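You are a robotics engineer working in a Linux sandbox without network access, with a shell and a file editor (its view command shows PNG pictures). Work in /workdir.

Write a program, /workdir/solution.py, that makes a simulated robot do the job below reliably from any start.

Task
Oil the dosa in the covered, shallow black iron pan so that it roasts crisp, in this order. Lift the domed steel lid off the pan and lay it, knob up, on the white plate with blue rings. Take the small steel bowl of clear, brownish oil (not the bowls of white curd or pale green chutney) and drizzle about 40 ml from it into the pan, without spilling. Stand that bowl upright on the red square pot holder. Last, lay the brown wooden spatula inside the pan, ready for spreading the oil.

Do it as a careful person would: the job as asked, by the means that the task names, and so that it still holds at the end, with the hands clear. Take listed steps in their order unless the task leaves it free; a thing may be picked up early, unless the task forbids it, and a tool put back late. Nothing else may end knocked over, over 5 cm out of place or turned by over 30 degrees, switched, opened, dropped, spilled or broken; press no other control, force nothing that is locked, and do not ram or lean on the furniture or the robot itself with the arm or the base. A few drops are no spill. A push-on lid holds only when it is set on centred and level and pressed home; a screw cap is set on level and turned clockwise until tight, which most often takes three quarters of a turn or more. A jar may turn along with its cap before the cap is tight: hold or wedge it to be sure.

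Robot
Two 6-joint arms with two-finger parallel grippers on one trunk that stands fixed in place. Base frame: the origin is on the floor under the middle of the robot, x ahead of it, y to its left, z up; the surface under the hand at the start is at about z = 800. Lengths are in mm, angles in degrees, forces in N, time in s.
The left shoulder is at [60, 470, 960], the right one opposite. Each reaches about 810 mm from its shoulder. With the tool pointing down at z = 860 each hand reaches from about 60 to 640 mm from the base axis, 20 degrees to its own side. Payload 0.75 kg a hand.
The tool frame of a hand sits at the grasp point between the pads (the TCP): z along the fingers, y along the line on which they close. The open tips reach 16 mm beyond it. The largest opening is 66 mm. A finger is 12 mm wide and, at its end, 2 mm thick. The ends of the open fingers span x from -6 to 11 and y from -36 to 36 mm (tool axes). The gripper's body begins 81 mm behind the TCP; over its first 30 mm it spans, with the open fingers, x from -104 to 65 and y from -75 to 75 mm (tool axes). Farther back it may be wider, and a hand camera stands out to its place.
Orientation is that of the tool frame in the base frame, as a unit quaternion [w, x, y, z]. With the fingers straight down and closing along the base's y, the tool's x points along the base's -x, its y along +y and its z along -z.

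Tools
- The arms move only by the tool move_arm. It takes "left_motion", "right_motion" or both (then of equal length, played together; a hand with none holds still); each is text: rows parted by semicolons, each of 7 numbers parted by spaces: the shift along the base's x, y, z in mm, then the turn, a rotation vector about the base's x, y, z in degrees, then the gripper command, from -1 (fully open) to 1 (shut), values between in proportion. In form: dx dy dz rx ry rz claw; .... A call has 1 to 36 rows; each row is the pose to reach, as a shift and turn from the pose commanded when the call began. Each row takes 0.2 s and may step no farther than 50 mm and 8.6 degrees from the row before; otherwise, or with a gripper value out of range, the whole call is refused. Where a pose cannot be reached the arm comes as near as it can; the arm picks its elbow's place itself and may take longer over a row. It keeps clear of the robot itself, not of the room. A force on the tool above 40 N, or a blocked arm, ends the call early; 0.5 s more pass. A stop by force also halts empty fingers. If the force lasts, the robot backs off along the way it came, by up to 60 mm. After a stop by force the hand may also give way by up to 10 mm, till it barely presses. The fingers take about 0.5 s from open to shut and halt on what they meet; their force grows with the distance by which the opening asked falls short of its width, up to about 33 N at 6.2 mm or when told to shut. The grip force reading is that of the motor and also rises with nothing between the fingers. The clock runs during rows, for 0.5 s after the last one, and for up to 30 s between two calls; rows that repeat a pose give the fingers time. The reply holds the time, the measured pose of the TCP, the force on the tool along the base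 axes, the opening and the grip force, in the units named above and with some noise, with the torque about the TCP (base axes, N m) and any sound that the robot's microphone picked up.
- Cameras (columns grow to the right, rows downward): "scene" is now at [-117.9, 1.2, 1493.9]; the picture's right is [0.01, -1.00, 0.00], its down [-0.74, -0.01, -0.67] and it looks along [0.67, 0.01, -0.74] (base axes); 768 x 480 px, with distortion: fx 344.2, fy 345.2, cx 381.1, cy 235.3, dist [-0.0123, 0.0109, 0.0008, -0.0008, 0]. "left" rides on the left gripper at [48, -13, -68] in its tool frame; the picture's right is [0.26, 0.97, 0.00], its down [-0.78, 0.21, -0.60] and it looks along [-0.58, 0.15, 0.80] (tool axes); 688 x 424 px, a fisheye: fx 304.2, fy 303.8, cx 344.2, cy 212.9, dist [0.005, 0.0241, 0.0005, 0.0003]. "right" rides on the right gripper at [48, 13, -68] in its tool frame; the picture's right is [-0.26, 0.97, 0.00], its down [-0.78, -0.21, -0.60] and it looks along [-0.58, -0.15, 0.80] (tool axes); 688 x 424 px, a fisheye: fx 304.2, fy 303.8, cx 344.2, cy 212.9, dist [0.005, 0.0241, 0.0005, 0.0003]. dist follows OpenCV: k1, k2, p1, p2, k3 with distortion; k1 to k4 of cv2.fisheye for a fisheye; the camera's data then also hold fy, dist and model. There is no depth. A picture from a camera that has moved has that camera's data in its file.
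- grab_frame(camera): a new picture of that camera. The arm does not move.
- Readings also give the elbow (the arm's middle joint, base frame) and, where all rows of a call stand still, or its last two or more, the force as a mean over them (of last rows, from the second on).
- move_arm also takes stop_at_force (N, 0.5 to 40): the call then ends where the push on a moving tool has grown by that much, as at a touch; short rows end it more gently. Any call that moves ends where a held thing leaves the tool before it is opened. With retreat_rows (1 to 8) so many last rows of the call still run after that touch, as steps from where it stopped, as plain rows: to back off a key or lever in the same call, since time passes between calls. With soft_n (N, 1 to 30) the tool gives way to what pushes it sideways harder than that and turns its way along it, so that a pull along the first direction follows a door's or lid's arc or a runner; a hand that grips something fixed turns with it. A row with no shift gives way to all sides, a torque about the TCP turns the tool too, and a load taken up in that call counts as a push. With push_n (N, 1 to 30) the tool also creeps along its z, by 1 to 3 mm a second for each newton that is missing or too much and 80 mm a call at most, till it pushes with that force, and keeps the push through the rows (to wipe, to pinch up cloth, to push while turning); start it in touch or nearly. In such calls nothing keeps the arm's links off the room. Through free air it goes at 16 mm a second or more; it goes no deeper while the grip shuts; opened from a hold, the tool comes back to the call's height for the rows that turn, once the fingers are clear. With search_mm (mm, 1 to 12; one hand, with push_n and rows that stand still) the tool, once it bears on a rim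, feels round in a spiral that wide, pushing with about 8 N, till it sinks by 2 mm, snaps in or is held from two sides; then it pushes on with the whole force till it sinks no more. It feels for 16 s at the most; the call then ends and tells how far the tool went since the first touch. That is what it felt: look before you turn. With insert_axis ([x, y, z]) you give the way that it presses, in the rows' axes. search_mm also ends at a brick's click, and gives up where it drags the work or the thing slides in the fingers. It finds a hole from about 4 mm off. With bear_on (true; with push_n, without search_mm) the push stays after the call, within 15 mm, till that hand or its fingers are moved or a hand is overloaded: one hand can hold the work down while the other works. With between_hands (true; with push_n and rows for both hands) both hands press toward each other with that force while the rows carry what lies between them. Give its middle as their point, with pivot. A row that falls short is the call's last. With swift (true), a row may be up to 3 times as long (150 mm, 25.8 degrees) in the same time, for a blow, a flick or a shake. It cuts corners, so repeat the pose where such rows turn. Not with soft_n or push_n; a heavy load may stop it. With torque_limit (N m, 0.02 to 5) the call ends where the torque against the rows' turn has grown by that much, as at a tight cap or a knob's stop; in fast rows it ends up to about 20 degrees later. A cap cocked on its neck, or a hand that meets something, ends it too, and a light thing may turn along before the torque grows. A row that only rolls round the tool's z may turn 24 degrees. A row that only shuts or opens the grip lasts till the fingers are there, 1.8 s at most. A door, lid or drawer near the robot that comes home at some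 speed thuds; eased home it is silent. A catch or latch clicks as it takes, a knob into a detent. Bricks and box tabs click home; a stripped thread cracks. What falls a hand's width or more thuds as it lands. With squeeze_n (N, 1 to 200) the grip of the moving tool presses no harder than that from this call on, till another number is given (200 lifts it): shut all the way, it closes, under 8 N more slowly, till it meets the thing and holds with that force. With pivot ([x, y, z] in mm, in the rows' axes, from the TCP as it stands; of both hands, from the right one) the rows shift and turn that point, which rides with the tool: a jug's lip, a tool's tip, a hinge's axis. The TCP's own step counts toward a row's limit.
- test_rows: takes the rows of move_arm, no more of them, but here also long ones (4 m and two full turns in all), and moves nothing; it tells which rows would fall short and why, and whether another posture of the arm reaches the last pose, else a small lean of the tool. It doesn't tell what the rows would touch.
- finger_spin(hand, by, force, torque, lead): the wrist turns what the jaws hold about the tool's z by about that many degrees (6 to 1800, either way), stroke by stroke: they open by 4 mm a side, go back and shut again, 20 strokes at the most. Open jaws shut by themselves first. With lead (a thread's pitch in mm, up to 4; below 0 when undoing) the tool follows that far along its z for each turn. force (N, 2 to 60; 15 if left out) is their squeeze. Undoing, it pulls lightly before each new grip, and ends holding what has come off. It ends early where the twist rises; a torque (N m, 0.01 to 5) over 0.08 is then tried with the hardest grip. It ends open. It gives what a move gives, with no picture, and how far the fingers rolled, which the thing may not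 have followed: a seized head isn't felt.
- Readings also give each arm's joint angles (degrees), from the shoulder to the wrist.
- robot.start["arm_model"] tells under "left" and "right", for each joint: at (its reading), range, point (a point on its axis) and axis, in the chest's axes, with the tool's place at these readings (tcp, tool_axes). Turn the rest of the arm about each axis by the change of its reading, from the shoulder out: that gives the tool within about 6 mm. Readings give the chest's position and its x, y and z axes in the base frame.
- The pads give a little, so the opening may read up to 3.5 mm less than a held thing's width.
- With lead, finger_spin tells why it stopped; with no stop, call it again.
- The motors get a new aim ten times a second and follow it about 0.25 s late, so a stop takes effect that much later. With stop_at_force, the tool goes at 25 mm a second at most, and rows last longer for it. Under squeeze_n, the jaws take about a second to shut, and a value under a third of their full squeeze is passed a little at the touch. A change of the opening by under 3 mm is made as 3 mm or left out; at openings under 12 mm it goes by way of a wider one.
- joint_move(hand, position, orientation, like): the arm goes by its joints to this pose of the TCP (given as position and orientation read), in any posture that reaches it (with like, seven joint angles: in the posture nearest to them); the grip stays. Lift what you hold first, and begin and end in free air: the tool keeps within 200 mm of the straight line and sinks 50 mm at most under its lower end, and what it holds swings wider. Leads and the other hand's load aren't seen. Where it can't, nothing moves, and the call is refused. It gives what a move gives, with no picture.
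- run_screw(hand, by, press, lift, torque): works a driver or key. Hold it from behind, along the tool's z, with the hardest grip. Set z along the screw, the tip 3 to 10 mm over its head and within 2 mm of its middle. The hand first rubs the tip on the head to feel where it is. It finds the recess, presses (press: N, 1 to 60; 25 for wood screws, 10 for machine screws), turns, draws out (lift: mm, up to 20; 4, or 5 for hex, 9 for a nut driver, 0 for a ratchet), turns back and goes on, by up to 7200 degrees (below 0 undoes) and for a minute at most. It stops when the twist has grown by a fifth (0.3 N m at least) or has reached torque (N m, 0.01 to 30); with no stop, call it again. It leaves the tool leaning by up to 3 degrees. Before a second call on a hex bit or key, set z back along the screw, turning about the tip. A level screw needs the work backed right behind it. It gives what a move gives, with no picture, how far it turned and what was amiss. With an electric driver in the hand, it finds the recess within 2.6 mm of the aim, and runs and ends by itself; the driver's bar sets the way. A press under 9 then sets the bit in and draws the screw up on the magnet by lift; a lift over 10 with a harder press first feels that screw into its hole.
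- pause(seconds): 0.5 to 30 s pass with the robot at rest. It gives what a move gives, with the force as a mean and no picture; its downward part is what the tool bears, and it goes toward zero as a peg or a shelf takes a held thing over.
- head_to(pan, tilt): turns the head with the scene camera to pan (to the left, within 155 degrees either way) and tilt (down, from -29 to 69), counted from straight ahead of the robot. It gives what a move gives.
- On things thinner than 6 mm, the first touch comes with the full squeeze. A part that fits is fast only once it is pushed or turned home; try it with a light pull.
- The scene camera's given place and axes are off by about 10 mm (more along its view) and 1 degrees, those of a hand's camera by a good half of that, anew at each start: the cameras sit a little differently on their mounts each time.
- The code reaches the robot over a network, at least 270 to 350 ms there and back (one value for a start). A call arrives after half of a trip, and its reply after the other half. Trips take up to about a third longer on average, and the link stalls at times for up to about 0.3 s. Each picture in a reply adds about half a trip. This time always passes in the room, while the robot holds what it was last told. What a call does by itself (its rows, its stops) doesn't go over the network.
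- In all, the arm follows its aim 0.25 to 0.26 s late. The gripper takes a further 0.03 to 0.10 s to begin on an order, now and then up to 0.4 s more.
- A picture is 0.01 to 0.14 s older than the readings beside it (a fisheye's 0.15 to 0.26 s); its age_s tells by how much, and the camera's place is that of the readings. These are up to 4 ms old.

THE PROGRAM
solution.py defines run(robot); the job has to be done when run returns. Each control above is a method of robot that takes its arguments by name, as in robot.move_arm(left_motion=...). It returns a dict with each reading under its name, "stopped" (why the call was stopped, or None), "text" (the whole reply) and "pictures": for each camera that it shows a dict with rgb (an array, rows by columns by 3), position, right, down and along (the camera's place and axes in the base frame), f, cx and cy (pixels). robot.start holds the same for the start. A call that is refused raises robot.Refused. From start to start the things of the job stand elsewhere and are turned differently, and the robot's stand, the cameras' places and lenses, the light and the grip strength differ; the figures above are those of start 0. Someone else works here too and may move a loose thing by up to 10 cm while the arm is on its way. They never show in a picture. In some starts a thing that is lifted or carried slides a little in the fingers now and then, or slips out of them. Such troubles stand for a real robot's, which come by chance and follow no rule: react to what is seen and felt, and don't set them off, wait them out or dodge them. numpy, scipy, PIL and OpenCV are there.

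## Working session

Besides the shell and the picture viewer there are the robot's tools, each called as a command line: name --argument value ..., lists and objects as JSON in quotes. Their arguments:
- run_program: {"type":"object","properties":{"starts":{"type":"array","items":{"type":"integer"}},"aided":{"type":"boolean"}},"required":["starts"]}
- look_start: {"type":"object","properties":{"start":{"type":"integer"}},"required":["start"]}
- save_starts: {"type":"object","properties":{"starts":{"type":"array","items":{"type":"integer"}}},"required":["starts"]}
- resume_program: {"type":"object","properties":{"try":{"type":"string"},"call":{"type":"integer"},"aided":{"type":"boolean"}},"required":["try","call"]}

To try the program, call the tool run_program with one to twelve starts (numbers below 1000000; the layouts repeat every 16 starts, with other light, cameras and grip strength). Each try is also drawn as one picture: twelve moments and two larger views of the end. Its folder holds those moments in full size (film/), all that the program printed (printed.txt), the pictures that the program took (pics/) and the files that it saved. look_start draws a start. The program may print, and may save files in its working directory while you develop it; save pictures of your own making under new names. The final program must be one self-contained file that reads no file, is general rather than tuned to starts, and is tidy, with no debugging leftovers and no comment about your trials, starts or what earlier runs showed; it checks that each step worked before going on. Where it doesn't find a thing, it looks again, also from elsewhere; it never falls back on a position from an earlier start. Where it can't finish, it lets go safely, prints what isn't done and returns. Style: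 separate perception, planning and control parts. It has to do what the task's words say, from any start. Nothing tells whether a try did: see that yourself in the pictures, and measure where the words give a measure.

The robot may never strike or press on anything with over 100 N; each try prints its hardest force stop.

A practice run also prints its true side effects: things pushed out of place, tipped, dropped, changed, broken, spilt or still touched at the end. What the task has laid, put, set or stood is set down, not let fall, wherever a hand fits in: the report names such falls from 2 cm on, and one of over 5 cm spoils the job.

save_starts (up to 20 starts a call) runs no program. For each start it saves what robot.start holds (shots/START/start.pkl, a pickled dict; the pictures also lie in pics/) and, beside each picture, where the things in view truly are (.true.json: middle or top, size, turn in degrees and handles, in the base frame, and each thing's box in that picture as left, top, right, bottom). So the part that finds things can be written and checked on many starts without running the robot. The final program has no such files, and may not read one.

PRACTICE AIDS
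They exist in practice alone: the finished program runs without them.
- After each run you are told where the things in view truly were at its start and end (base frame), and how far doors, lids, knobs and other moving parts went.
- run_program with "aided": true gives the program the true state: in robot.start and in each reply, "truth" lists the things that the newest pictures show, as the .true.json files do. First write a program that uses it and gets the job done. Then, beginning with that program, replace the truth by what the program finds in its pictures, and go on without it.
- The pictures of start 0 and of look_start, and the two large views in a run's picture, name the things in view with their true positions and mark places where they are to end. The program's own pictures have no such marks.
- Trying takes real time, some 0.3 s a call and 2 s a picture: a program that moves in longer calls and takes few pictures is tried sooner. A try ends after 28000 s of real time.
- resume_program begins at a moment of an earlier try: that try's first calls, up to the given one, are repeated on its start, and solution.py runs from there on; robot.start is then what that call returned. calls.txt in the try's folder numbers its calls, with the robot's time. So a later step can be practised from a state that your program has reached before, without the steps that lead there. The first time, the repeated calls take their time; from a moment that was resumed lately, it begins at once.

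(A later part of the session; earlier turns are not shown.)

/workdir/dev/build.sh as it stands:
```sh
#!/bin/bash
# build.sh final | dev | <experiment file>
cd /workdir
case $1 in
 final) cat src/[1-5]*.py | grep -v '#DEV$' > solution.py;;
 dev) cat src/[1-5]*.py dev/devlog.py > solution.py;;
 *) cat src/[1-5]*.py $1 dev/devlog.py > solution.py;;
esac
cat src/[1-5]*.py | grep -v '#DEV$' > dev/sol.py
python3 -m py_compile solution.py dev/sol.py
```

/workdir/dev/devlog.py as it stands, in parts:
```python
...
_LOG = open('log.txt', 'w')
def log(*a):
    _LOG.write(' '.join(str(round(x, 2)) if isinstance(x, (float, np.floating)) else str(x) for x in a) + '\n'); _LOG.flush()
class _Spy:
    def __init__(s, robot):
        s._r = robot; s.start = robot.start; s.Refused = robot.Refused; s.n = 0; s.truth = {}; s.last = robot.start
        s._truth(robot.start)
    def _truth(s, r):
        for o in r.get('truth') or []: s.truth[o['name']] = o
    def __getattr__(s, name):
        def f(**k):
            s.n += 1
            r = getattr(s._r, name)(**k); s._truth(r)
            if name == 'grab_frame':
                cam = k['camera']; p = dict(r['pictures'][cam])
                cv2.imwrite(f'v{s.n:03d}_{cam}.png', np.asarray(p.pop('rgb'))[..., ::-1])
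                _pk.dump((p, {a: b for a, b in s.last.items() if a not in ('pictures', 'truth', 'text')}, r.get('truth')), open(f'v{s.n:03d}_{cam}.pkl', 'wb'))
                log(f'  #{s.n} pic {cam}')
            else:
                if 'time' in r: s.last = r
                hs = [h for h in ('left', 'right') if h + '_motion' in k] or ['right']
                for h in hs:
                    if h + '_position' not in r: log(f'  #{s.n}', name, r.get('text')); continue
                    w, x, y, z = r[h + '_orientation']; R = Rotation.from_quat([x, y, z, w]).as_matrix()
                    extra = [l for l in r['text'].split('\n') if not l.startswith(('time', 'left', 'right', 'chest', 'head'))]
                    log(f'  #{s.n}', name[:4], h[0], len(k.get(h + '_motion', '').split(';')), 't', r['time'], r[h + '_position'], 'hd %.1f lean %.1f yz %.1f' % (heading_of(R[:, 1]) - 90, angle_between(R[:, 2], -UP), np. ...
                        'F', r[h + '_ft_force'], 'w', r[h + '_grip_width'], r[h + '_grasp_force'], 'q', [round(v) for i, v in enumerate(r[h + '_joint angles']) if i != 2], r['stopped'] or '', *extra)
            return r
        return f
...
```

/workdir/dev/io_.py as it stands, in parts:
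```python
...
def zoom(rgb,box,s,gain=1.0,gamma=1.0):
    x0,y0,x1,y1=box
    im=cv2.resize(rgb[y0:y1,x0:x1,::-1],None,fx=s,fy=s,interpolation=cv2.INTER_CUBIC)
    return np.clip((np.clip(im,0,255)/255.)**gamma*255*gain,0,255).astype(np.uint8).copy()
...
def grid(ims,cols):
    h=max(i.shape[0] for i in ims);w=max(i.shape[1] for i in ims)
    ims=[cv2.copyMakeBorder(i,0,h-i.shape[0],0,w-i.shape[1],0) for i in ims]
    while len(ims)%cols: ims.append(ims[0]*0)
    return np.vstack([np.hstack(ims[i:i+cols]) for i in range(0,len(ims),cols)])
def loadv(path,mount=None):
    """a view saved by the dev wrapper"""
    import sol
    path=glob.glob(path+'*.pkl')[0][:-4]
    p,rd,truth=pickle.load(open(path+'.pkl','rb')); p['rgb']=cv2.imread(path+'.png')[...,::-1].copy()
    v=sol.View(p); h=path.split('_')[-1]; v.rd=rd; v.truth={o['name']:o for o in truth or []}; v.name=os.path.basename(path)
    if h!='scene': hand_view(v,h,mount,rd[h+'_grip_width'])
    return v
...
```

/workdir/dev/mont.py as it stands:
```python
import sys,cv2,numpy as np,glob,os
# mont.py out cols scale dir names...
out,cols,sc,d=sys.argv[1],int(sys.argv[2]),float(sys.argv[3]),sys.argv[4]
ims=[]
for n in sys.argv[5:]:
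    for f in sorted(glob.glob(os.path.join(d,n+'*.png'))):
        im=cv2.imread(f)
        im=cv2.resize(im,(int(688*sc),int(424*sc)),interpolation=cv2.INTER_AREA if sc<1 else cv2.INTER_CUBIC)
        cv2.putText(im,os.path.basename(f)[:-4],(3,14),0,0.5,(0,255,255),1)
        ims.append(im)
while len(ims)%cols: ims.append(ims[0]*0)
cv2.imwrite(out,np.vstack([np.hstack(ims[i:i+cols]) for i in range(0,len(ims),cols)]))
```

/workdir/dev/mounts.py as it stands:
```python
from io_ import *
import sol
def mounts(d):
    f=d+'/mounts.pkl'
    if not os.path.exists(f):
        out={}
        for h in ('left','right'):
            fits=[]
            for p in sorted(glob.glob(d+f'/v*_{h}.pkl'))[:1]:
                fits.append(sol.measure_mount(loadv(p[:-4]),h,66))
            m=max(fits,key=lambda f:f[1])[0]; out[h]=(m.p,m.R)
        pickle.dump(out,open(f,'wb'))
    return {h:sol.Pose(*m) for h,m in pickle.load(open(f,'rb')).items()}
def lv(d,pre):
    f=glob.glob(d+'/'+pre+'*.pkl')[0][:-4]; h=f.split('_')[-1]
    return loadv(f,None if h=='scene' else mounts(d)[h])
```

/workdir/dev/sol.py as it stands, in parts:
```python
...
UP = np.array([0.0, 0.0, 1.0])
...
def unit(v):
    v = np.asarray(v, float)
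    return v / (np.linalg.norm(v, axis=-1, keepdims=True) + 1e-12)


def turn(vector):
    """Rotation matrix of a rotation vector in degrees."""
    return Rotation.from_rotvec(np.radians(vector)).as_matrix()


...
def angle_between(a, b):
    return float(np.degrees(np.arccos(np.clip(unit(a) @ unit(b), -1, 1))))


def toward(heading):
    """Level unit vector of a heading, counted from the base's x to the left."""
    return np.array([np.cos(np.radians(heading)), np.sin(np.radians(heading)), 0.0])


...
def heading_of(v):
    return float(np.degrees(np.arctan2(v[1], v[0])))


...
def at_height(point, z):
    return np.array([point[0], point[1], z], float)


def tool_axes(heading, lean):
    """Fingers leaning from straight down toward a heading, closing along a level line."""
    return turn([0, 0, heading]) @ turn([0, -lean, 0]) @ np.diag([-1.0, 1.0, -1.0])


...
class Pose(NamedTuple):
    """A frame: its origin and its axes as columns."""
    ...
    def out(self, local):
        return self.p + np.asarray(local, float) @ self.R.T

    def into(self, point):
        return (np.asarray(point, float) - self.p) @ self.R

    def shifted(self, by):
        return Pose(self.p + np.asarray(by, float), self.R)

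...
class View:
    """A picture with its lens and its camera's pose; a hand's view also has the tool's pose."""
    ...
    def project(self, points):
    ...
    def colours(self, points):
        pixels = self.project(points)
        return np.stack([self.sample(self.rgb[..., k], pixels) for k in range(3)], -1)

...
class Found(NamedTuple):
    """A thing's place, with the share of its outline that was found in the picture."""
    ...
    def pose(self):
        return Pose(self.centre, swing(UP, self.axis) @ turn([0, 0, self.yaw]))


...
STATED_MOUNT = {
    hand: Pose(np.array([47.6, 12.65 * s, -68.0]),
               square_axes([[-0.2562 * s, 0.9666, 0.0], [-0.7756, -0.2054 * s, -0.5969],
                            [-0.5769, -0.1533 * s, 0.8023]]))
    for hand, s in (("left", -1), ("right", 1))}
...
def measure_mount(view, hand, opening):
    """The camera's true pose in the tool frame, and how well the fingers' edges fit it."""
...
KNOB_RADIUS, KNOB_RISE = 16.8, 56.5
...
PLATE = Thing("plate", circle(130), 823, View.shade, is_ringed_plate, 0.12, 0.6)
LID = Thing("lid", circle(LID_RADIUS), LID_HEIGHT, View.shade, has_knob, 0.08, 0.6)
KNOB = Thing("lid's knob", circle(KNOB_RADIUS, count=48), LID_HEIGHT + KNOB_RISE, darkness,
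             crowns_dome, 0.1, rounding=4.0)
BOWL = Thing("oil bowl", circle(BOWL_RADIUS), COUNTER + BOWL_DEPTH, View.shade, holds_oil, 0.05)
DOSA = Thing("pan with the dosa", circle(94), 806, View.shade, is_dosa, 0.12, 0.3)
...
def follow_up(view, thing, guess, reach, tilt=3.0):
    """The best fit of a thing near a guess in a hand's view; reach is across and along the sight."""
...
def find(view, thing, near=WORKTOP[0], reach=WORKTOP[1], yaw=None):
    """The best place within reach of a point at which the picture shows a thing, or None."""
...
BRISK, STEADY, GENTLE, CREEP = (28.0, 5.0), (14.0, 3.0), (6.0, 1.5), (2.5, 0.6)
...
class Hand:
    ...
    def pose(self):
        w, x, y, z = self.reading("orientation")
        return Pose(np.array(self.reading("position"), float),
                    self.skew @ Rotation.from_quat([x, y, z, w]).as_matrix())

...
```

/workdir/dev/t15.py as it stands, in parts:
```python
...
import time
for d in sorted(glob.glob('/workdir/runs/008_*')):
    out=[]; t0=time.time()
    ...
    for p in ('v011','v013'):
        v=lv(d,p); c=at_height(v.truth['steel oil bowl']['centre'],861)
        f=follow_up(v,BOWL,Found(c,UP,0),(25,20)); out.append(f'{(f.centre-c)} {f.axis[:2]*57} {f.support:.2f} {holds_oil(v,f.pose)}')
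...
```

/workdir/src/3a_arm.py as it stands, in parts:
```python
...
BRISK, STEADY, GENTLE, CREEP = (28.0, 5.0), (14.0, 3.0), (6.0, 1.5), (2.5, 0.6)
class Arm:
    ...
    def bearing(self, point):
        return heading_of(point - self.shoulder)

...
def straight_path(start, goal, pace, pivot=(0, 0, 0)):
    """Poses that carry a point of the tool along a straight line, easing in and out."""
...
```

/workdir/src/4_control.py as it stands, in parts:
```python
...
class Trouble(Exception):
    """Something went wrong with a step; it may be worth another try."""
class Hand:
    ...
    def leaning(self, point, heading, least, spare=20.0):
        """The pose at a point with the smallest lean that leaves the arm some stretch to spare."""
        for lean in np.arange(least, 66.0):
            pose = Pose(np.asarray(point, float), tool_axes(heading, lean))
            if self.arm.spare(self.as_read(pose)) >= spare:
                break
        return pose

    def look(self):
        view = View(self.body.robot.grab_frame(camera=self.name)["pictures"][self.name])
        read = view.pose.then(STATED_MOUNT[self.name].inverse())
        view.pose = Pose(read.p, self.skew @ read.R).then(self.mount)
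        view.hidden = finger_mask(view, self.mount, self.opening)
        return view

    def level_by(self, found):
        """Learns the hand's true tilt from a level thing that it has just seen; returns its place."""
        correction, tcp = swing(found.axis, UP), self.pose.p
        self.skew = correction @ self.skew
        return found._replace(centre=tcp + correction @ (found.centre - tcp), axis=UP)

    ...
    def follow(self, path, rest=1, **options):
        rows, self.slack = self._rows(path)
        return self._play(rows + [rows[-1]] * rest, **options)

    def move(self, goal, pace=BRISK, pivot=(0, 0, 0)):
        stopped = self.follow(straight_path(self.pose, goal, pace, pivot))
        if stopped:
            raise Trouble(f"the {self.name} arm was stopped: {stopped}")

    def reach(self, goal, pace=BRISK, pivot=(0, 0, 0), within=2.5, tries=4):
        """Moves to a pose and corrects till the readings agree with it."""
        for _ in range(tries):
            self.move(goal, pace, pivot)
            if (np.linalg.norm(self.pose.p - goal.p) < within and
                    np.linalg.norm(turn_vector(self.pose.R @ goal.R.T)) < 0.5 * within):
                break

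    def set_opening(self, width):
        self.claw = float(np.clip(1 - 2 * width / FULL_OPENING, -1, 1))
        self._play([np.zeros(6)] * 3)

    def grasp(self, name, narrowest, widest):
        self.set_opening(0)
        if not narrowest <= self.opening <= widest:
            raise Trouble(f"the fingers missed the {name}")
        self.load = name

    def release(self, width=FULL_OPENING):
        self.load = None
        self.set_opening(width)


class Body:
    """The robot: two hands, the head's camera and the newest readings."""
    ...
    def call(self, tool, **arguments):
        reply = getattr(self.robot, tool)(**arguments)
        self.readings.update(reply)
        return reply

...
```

View /workdir/dev/a.png

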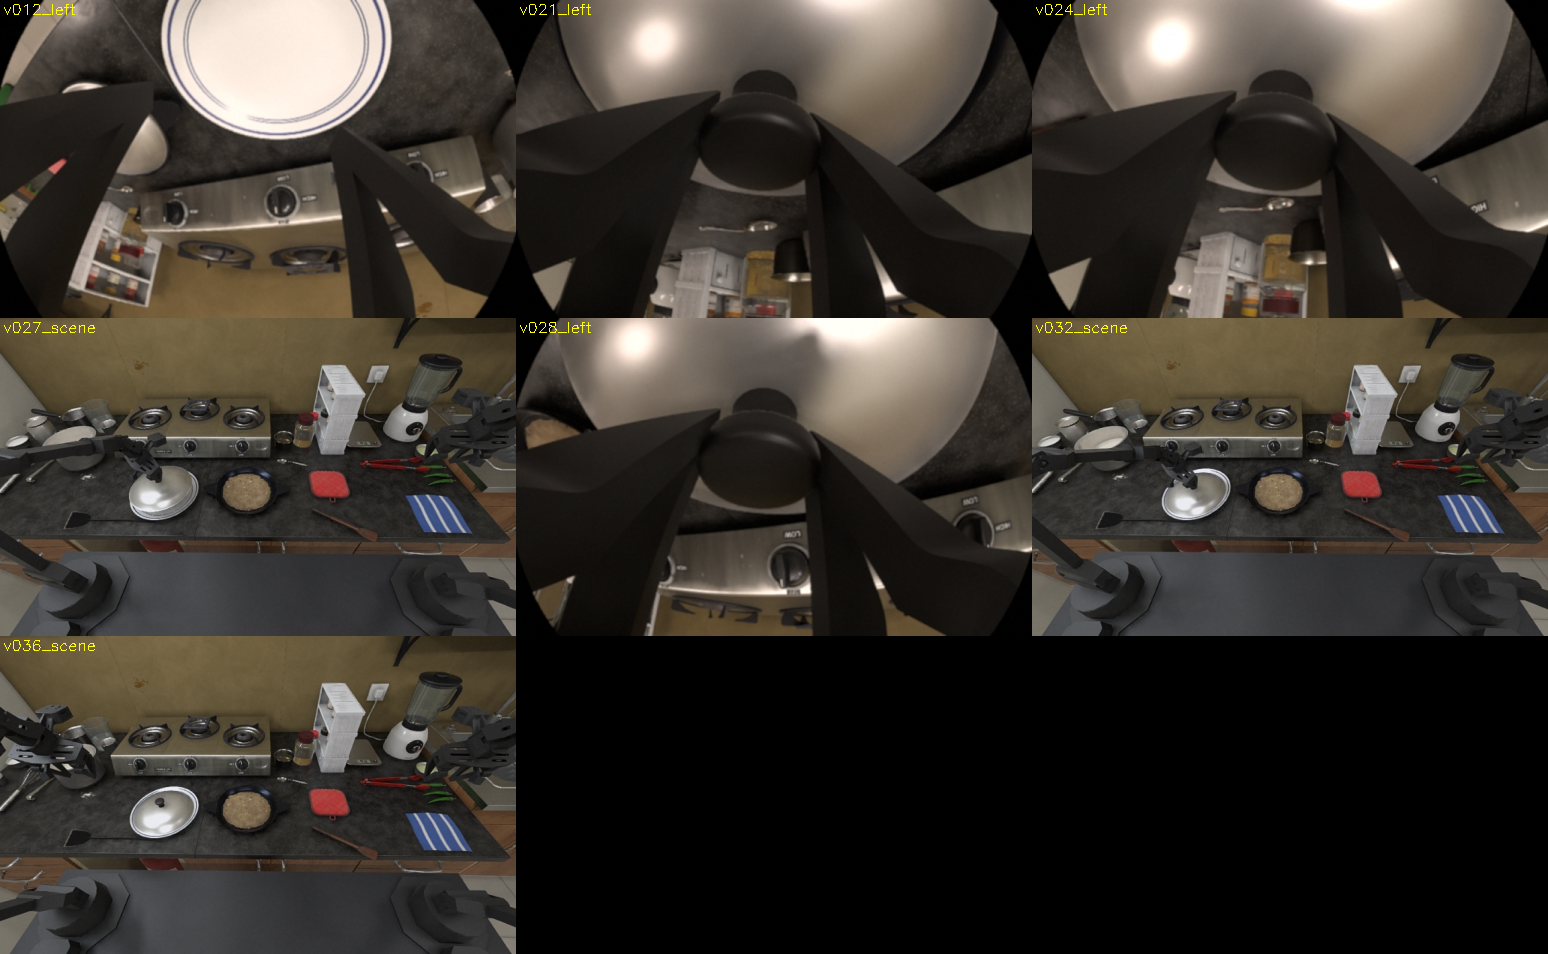

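```bash
cd /workdir; python3 dev/mont.py dev/a.png 2 1 runs/009_start18 v023 v028 v027 v032; python3 - <<'E'
import sys; sys.path.insert(0,'dev')
from io_ import *
for p in ('v020','v023','v027','v028','v032','v036'):
    print(p,loadv('runs/009_start18/'+p).truth.get('steel pan lid'))
E
tail -12 runs/009_start23/log.txt | cut -c1-150
```

```text
v020 {'name': 'steel pan lid', 'centre': [450.0, 0.0, 852.0], 'size': [232.0, 232.0, 64.0], 'yaw': -90.0, 'tilt': 0, 'foot_top_z': [820.0, 884.0]}
v023 {'name': 'steel pan lid', 'centre': [450.0, 0.0, 882.0], 'size': [232.0, 232.0, 64.0], 'yaw': -90.0, 'tilt': 0, 'foot_top_z': [849.0, 915.0]}
v027 {'name': 'steel pan lid', 'centre': [497.0, 399.0, 882.0], 'size': [232.0, 232.0, 64.0], 'yaw': -69.0, 'tilt': 10, 'foot_top_z': [822.0, 943.0]}
v028 {'name': 'steel pan lid', 'centre': [497.0, 399.0, 882.0], 'size': [232.0, 232.0, 64.0], 'yaw': -69.0, 'tilt': 10, 'foot_top_z': [822.0, 942.0]}
v032 {'name': 'steel pan lid', 'centre': [497.0, 398.0, 859.0], 'size': [232.0, 232.0, 64.0], 'yaw': -69.0, 'tilt': 5, 'foot_top_z': [812.0, 905.0]}
v036 {'name': 'steel pan lid', 'centre': [499.0, 397.0, 851.0], 'size': [232.0, 232.0, 64.0], 'yaw': -69.0, 'tilt': 1, 'foot_top_z': [816.0, 886.0]}
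  #27 pic scene
  #28 pic left
target [380.5 318.2 881.3]
  #29 move l 20 t 65.8 [377.4, 317.5, 875.5] hd -41.4 lean 16.6 yz -0.7 F [1.2, -1.0, -2.3] w 29.7 32.7 q [22, 2, 128, 10, 35, -27] stopped in row 18 
  #30 move l 8 t 67.2 [376.9, 317.6, 875.5] hd -41.3 lean 16.4 yz -0.8 F [-1.9, 1.8, -2.3] w 29.7 32.9 q [22, 2, 128, 10, 36, -26] stopped in row 3 (l
  #31 move l 8 t 68.6 [376.9, 317.7, 875.5] hd -41.2 lean 16.3 yz -0.6 F [-1.3, 0.7, -2.8] w 29.7 32.4 q [22, 2, 128, 10, 36, -26] stopped in row 3 (l
  #32 pic scene
  #33 move l 3 t 70.7 [375.5, 318.0, 875.3] hd -41.3 lean 15.8 yz -0.8 F [-1.4, 1.2, -2.2] w 65.9 0.0 q [22, 2, 128, 10, 36, -26] 
  #34 move l 6 t 72.8 [377.2, 316.9, 938.9] hd -41.3 lean 16.3 yz -0.8 F [-1.3, 0.2, -11.2] w 65.9 0.0 q [22, -5, 122, 8, 49, -23] 
  #35 move l 10 t 75.5 [305.5, 458.0, 1123.9] hd -0.2 lean 20.9 yz -0.5 F [1.0, -1.9, -9.7] w 65.9 0.0 q [3, -34, 111, -1, 82, 3] 
  #36 pic scene
Found(centre=array([371.1, 298.7, 880.5]), axis=array([-0.,  0.,  1.]), support=0.8333333333333334, yaw=np.float64(0.0)) Found(centre=array([379.8, 30
```

View /workdir/dev/a.png

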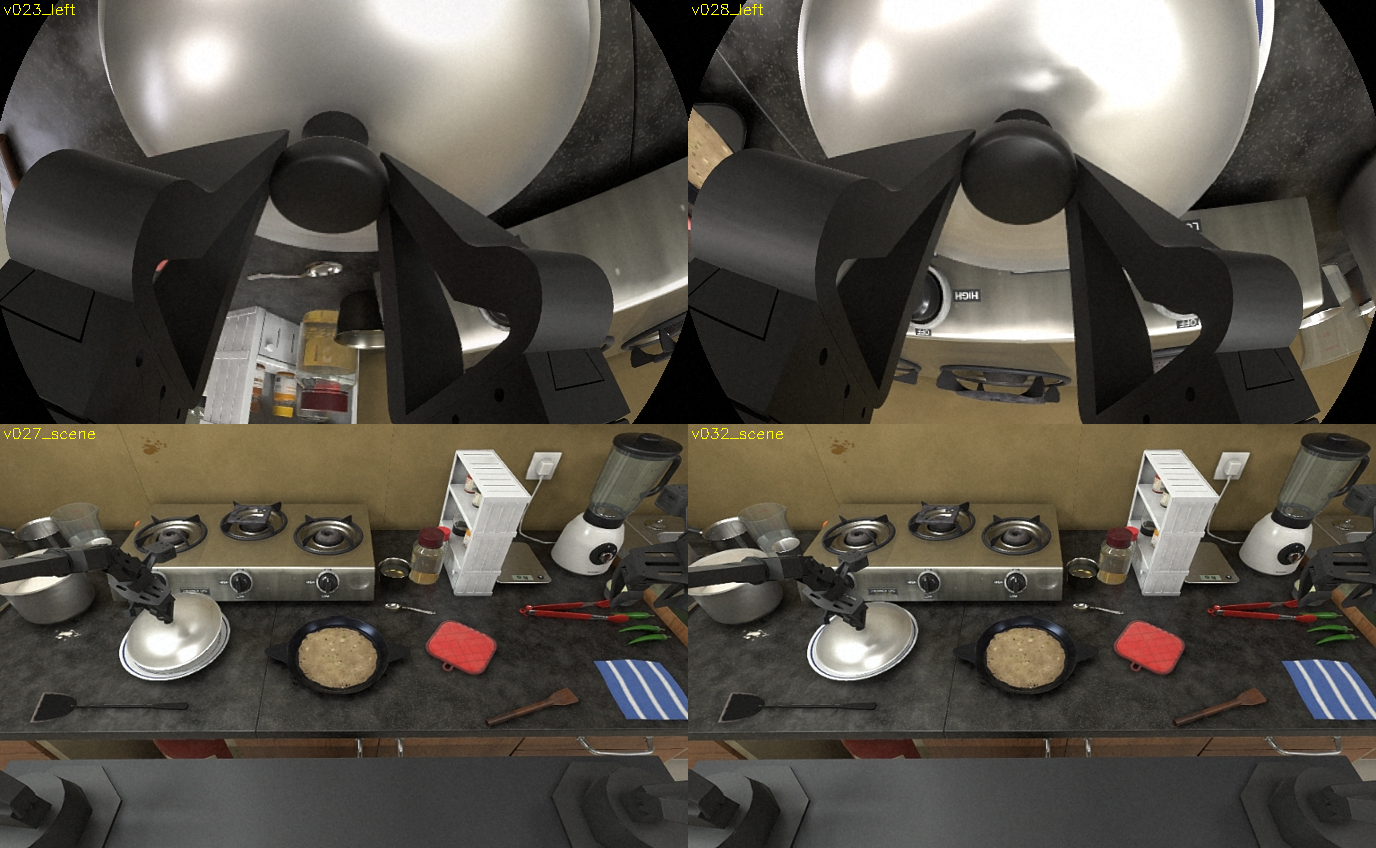

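```bash
cd /workdir/dev
cat > t16.py <<'E'
from mounts import *
from sol import *
ims=[]
for d in sorted(glob.glob('/workdir/runs/008_*')):
    for p,half,s in (('v011',70,2.8),('v013',110,1.78)):
        v=lv(d,p); c=at_height(v.truth['steel oil bowl']['centre'],861)
        f=follow_up(v,BOWL,Found(c,UP,0),(25,20)); u,w=v.project(f.centre).astype(int)
        box=(u-half,max(w-int(half*.62),0),u+half,w+int(half*.62))
        im=zoom(v.rgb,box,s,gamma=.6,gain=1.1); cv2.putText(im,d[-2:],(3,14),0,0.5,(0,255,255),1); ims.append(im)
cv2.imwrite('a.png',grid(ims,4))
E
python3 t16.py
```

```text
(no output)
```

View /workdir/dev/a.png

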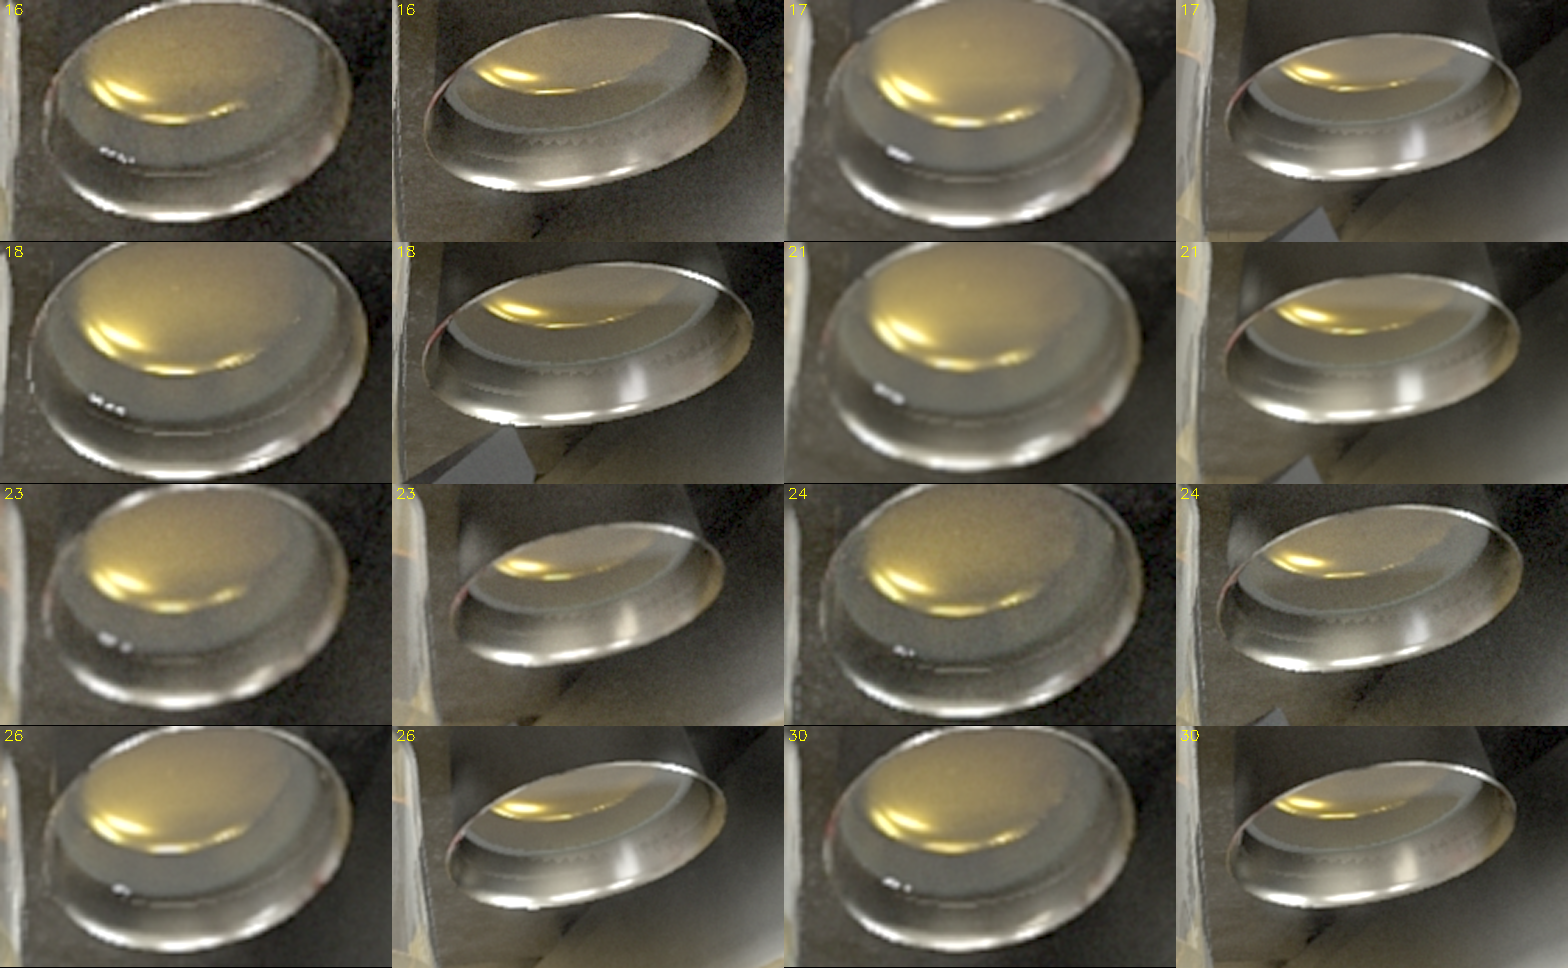

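```bash
cd /workdir/dev; cat > unwrap.py <<'E'
from mounts import *
from sol import *
def unwrap(v,f,span=100,rad=lambda d:44.0-0.04*d):
    far=heading_of(f.pose.R.T@(f.centre-v.pose.p))
    A,D=np.meshgrid(np.radians(far+np.arange(-span,span,.5)),np.arange(-4,50,.25))
    r=np.where(D<3,47.5-np.clip(D,0,3)*1.2,rad(D))
    im=zoom(v.colours(f.pose.out(np.stack([r*np.cos(A),r*np.sin(A),-D],-1))).astype(np.uint8),(0,0,999,999),1,gamma=.6,gain=1.15)
    for d in range(0,50,5):
        for x in (0,190,390): cv2.line(im,(x,int((d+4)*4)),(x+(10 if d%10==0 else 4),int((d+4)*4)),(0,255,0),1)
    return im
if __name__=='__main__':
    ims=[]
    for d in sorted(glob.glob('/workdir/runs/008_*')):
        for p in ('v011','v013'):
            v=lv(d,p); c=at_height(v.truth['steel oil bowl']['centre'],861)
            f=follow_up(v,BOWL,Found(c,UP,0),(25,20)); ims.append(unwrap(v,f))
    for p in ('v059','v063','v065'):
        v=lv('/workdir/runs/006_start3',p); c=np.array(v.truth['steel oil bowl']['centre'])+[0,0,30]
        f=follow_up(v,BOWL,Found(c,UP,0),(30,25),12); f=follow_up(v,BOWL,f,(6,6),3); print(f,v.truth['steel oil bowl']); ims.append(unwrap(v,f))
    cv2.imwrite('a.png',grid(ims,4))
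E
python3 unwrap.py
```

```text
Found(centre=array([397.7, -63. , 917.6]), axis=array([ 0.2, -0.1,  1. ]), support=0.730343175488849, yaw=np.float64(0.0)) {'name': 'steel oil bowl', 'centre': [393.0, -51.0, 882.0], 'size': [96.0, 94.0, 62.0], 'yaw': -52.0, 'tilt': 14, 'foot_top_z': [840.0, 924.0]}
Found(centre=array([367.6, -53.2, 947. ]), axis=array([-0.1, -0.2,  1. ]), support=0.5209899366947642, yaw=np.float64(0.0)) {'name': 'steel oil bowl', 'centre': [393.0, -51.0, 883.0], 'size': [96.0, 94.0, 62.0], 'yaw': -52.0, 'tilt': 14, 'foot_top_z': [841.0, 925.0]}
Found(centre=array([386.4, -58.5, 926.7]), axis=array([ 0.2, -0.2,  1. ]), support=0.6172326170367959, yaw=np.float64(0.0)) {'name': 'steel oil bowl', 'centre': [393.0, -51.0, 883.0], 'size': [96.0, 94.0, 62.0], 'yaw': -52.0, 'tilt': 14, 'foot_top_z': [841.0, 925.0]}
```

View /workdir/dev/a.png

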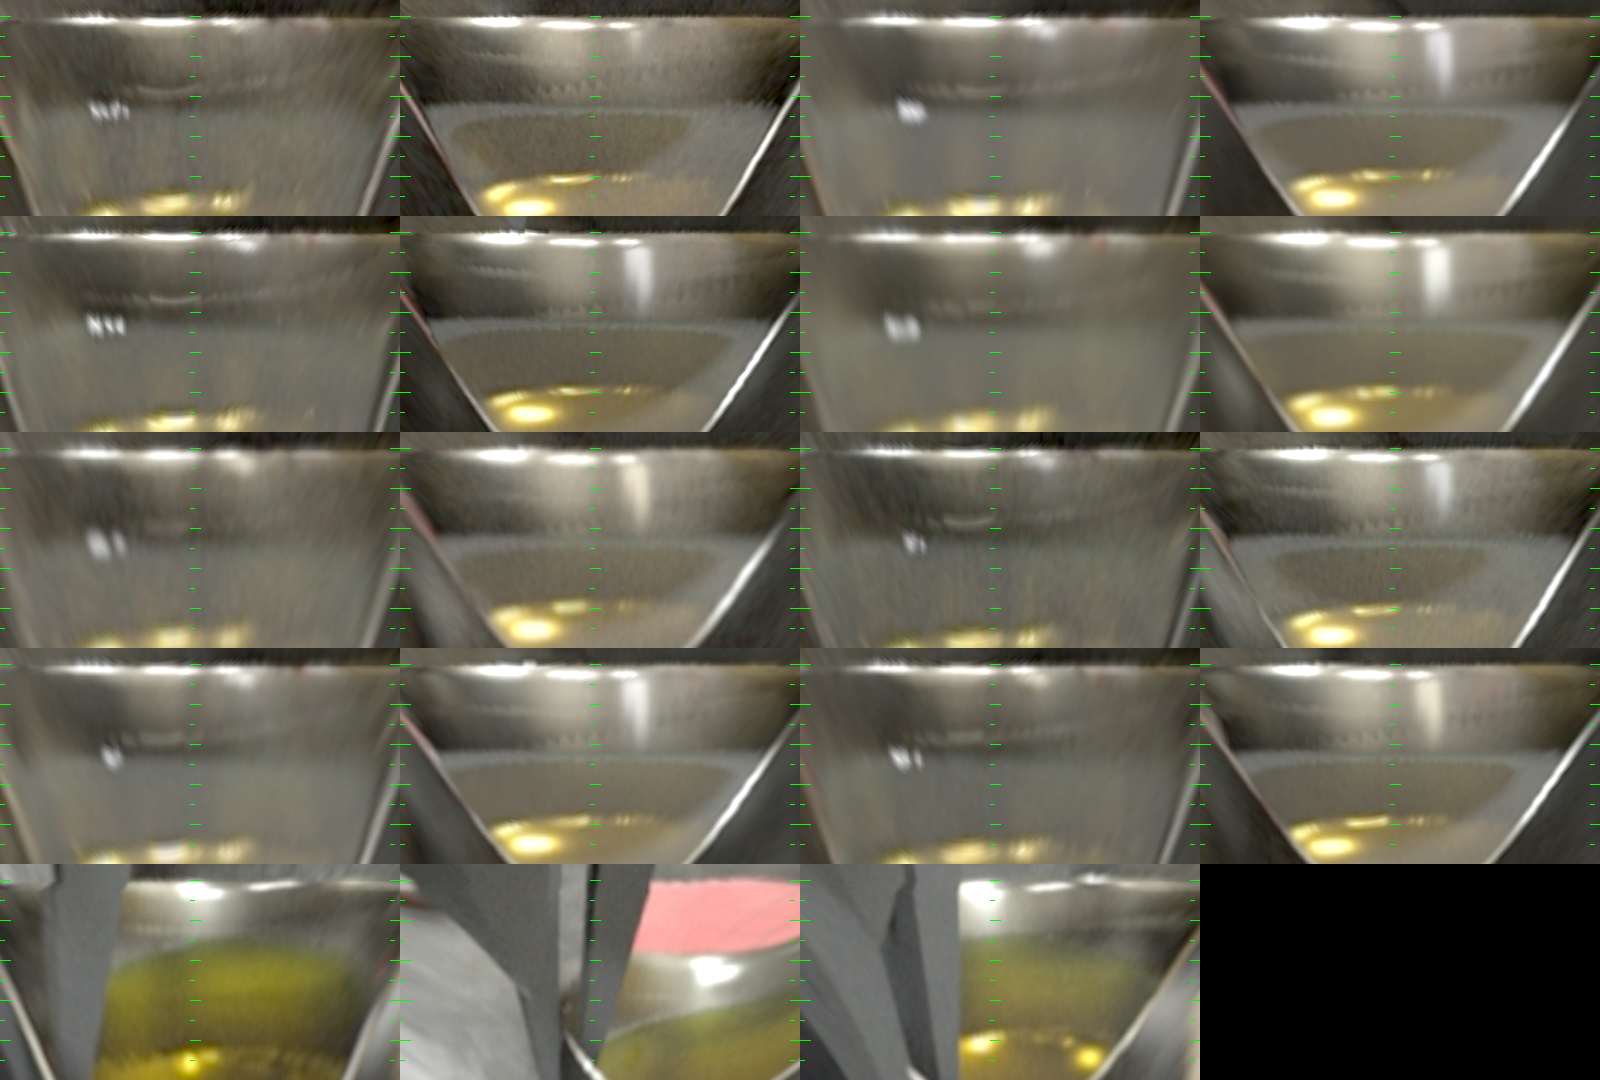

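```bash
cd /workdir; python3 - <<'E'
s=open('src/4_control.py').read()
s=s.replace('''    def set_opening(self, width):''','''    def lower(self, farthest, force=5.0):
        """Goes down till it bears on something; a stop by the joints' friction is passed over."""
        floor, touches = self.pose.p[2] - farthest, 0
        target = self.pose
        while touches < 2 and self.pose.p[2] > floor + 2:
            height = self.pose.p[2]
            path = straight_path(self.pose, Pose(at_height(target.p, floor - 3), target.R), CREEP)
            stopped = self.follow(path, stop_at_force=force)
            touches = touches + 1 if height - self.pose.p[2] < 1.2 else int(bool(stopped))
        return touches == 2

    def set_opening(self, width):''')
open('src/4_control.py','w').write(s)
E
cat > src/3b_poses.py <<'E'
# --------------------------------------------------------------------------------------
# Planning: where the hands go
# --------------------------------------------------------------------------------------
BOWL_HEADING = 45.0  # the right hand comes at the bowl from the robot's right
BOWL_OPENING = 40.0


def rest_pose(hand):
    return Pose(np.array([300.0, 460.0 * hand.side, 1120.0]), tool_axes(0, 20))


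def wall_poses(hand):
    """Poses in which the fingers stand out against the bare wall."""
    y, headings = (400.0, (-12, -28)) if hand.side > 0 else (-310.0, (30, 46))
    return [Pose(np.array([395.0, y, 1220.0]), tool_axes(heading, 72)) for heading in headings]


def search_poses(hand):
    """Poses from which a hand's camera sees its half of the counter."""
    return [Pose(np.array([x, y * hand.side, 1080.0]), tool_axes(-heading * hand.side, 12))
            for x, y, heading in ((260, 400, 0), (300, 140, 30), (480, 220, 25))]


def standing_off(pose, back, up):
    """A pose drawn back, against the way the fingers lean, and up."""
    return pose.shifted(up * UP - back * unit(np.cross(pose.R[:, 1], UP)))


def knob_grip(hand, knob):
    pose = hand.leaning(knob + [0, 0, 25], hand.arm.bearing(knob), 15)
    return Pose(knob - [0, 0, 1], pose.R)


def bowl_grip(hand, rim):
    """One finger inside and one outside the wall on the bowl's left."""
    wall = rim + 45 * toward(BOWL_HEADING + 90) - 5 * toward(BOWL_HEADING) - [0, 0, 10]
    return hand.leaning(wall, BOWL_HEADING, 45, 12)


E
cat > src/5_job.py <<'E'
# --------------------------------------------------------------------------------------
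# Control: the steps of the job
# --------------------------------------------------------------------------------------
class Job:
    def __init__(self, robot):
        self.body = Body(robot)
        self.left, self.right = self.body.left, self.body.right

    def rest(self, hand):
        """Lifts a hand clear of the counter and takes it out of the head's view."""
        if np.linalg.norm(hand.pose.p - rest_pose(hand).p) > 40:
            if hand.pose.p[2] < 990:
                hand.move(Pose(at_height(hand.pose.p, 1000), hand.pose.R), STEADY)
            hand.move(rest_pose(hand))

    def wake(self):
        """Finds out how each hand's camera sits."""
        self.body.call("head_to", pan=0, tilt=HEAD_TILT)
        for hand in (self.left, self.right):
            self.rest(hand)
            best = 0.6
            for pose in wall_poses(hand):
                hand.move(pose)
                mount, support = measure_mount(hand.picture(), hand.name, hand.opening)
                log("mount", hand.name, mount.p - STATED_MOUNT[hand.name].p, support)  #DEV
                if support > best:
                    hand.mount, best = mount, support
                if best > 0.92:
                    break
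            self.rest(hand)

    def outlooks(self):
        """Views of the counter, from the head first and then from each free hand."""
        yield self.body.look()
        free = [hand for hand in (self.right, self.left) if not hand.load]
        for hand in free:
            self.rest(hand)
        for pan in (-20, 20, 0):
            self.body.call("head_to", pan=pan, tilt=HEAD_TILT)
            yield self.body.look()
        if len(free) == 2:
            for hand in free:
                for pose in search_poses(hand):
                    hand.move(pose)
                    yield hand.look()
                self.rest(hand)

    def locate(self, *things):
        """The place of the first of some things that can be seen."""
        for view in self.outlooks():
            for thing in things:
                found = find(view, thing)
                if found:
                    log("located", thing.name, found)  #DEV
                    return found
        raise Trouble(f"the {things[0].name} was not found")

    def sight(self, hand, thing, near, reach, yaw=None):
        """Finds a level thing in a hand's picture, and the hand's own tilt by it."""
        found = find(hand.look(), thing, near, (reach, reach), yaw)
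        log("sighted", thing.name, found)  #DEV
        if not found:
            raise Trouble(f"the {thing.name} is not where it was seen")
        return hand.level_by(found)

    def home_in(self, hand, thing, found, grip_of, back, up, tilt):
        """Hovers off a thing till the hand's camera finds it where it was expected."""
        for _ in range(4):
            hand.reach(standing_off(grip_of(found), back, up), STEADY, within=4, tries=2)
            seen = follow_up(hand.look(), thing, found, (24, 16), tilt)
            log("homing", thing.name, seen)  #DEV
            if seen.support < 0.65:
                break
            if np.linalg.norm(seen.centre - found.centre) < 10:
                return seen
            found = seen._replace(axis=UP)
        raise Trouble(f"the {thing.name} is not where it was seen")

    # The lid ---------------------------------------------------------------------------
    def take_lid(self, knob):
        hand = self.left
        hand.move(standing_off(knob_grip(hand, knob.centre), 50, 120))
        view = hand.look()
        lid = find(view, LID, knob.centre, (130, 130))
        if lid:
            knob = hand.level_by(lid)
            knob = knob._replace(centre=knob.centre + KNOB_RISE * UP)
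        else:
            knob = follow_up(view, KNOB, knob, (45, 25), 0.7)
        knob = self.home_in(hand, KNOB, knob, lambda found: knob_grip(hand, found.centre), 0, 38, 0.7)
        hand.reach(knob_grip(hand, knob.centre), GENTLE)
        hand.grasp("lid", 22, 40)
        hand.reach(hand.pose.shifted([0, 0, LID_LIFT]), GENTLE, within=5, tries=2)

    def move_lid(self):
        hand = self.left
        self.rest(hand)
        plate = self.locate(PLATE)
        knob = self.locate(LID, KNOB)
        knob = knob._replace(centre=at_height(knob.centre, KNOB.height))
        heading = hand.arm.bearing((plate.centre + knob.centre) / 2)
        over_plate = hand.leaning(at_height(plate.centre, KNOB.height + LID_LIFT), heading, 15)
        hand.move(standing_off(over_plate, 70, 110))
        goal = self.sight(hand, PLATE, plate.centre, 130).centre + (KNOB_RISE + LID_LIFT) * UP
        skew = hand.skew
        self.take_lid(knob)
        hand.skew = skew
        hand.move(Pose(goal - [25, 0, 0], over_plate.R), STEADY)
        hand.reach(Pose(goal, over_plate.R), STEADY, within=4)
        hand.lower(LID_LIFT + 20)
        hand.release()
        self.rest(hand)

    # The oil ---------------------------------------------------------------------------
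    def take_bowl(self):
        hand = self.right
        self.rest(hand)
        bowl = self.locate(BOWL)
        hand.move(Pose(np.minimum(bowl.centre + [-130, -60, 165], [570, 0, 1100]), tool_axes(35, 25)))
        bowl = self.sight(hand, BOWL, bowl.centre, 160)
        hand.set_opening(BOWL_OPENING)

        def grip_of(found):
            return bowl_grip(hand, found.centre)

        bowl = hand.level_by(self.home_in(hand, BOWL, bowl, grip_of, 45, 75, 2))
        bowl = self.home_in(hand, BOWL, bowl, grip_of, 10, 36, 1)
        grip = grip_of(bowl)
        hand.reach(standing_off(grip, 0, 22), GENTLE, within=3)
        hand.reach(grip, GENTLE, within=3, tries=3)
        hand.look()  #DEV
        hand.grasp("bowl", 2, 12)
        hand.look()  #DEV
        return bowl


E
python3 - <<'E'
s=open('/workdir/src/4_control.py').read()
s=s.replace('''    def look(self):
        view = View(self.body.robot.grab_frame(camera=self.name)["pictures"][self.name])
''','''    def picture(self):
        return View(self.body.robot.grab_frame(camera=self.name)["pictures"][self.name])

    def look(self):
        view = self.picture()
''')
open('/workdir/src/4_control.py','w').write(s)
s=open('/workdir/src/3b_poses.py').read()
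s=s.replace("BOWL_HEADING = 45.0","HEAD_TILT = 47.0\nLID_LIFT = 32.0\nBOWL_HEADING = 45.0")
open('/workdir/src/3b_poses.py','w').write(s)
s=open('/workdir/dev/devlog.py').read()
s=s.replace("def log(*a):\n","def _fmt(x):\n    if isinstance(x, Found): return f'<{x.centre} tilt {x.axis[:2]*57.3} sup {x.support:.2f} yaw {x.yaw:.0f}>'\n    return str(round(x, 2)) if isinstance(x, (float, np.floating)) else str(x)\ndef log(*a):\n")
s=s.replace("' '.join(str(round(x, 2)) if isinstance(x, (float, np.floating)) else str(x) for x in a)","' '.join(map(_fmt, a))")
s=s.replace("r['stopped'] or '', *extra)","(r['stopped'] or '')[:70], *[e for e in extra if not e.startswith('stopped')])")
s=s.replace("log(f'  #{s.n} pic {cam}')","log(f'  #{s.n} pic {cam}', *[(o['name'][:9], o['centre'], o.get('tilt')) for o in r.get('truth') or [] if o['name'] in WATCH])")
s=s.replace("class _Spy:","WATCH = ['steel oil bowl']\nclass _Spy:")
open('/workdir/dev/devlog.py','w').write(s)
E
cat > dev/e8.py <<'E'
def run(robot):
    J=Job(robot); B=J.body; L,R=J.left,J.right
    J.wake(); J.move_lid()
    pan=J.locate(DOSA)
    bowl=J.take_bowl()
    g=R.pose; held=g.into(bowl.centre); log('held',held)
    lean=angle_between(g.R[:,2],-UP)
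    roll=turn(-6*toward(45))
    R.reach(Pose(g.p+[0,0,25],roll@g.R),GENTLE,within=4,tries=2); R.look(); B.look()
    R.move(R.pose.shifted([-120,-15,8]),GENTLE); R.look()
    hd=85; Rm=turn([0,0,hd-45])@roll@g.R
    c=at_height(pan.centre-28*toward(hd-90),905)
    R.reach(Pose(c-Rm@held,Rm),(9,1.5),pivot=held,within=4); R.look(); B.look()
    for hl,az,dist,off,lean in ((-75,90,240,45,28),(-75,90,230,55,36),(-60,70,230,45,28)):
        Rl=tool_axes(hl,lean); eye=c+dist*(np.sin(np.radians(off))*toward(az)+np.cos(np.radians(off))*UP)
        L.move(Pose(eye-Rl@L.mount.p,Rl)); L.look()
E
dev/build.sh dev/e8.py
```

```text
(no output)
```

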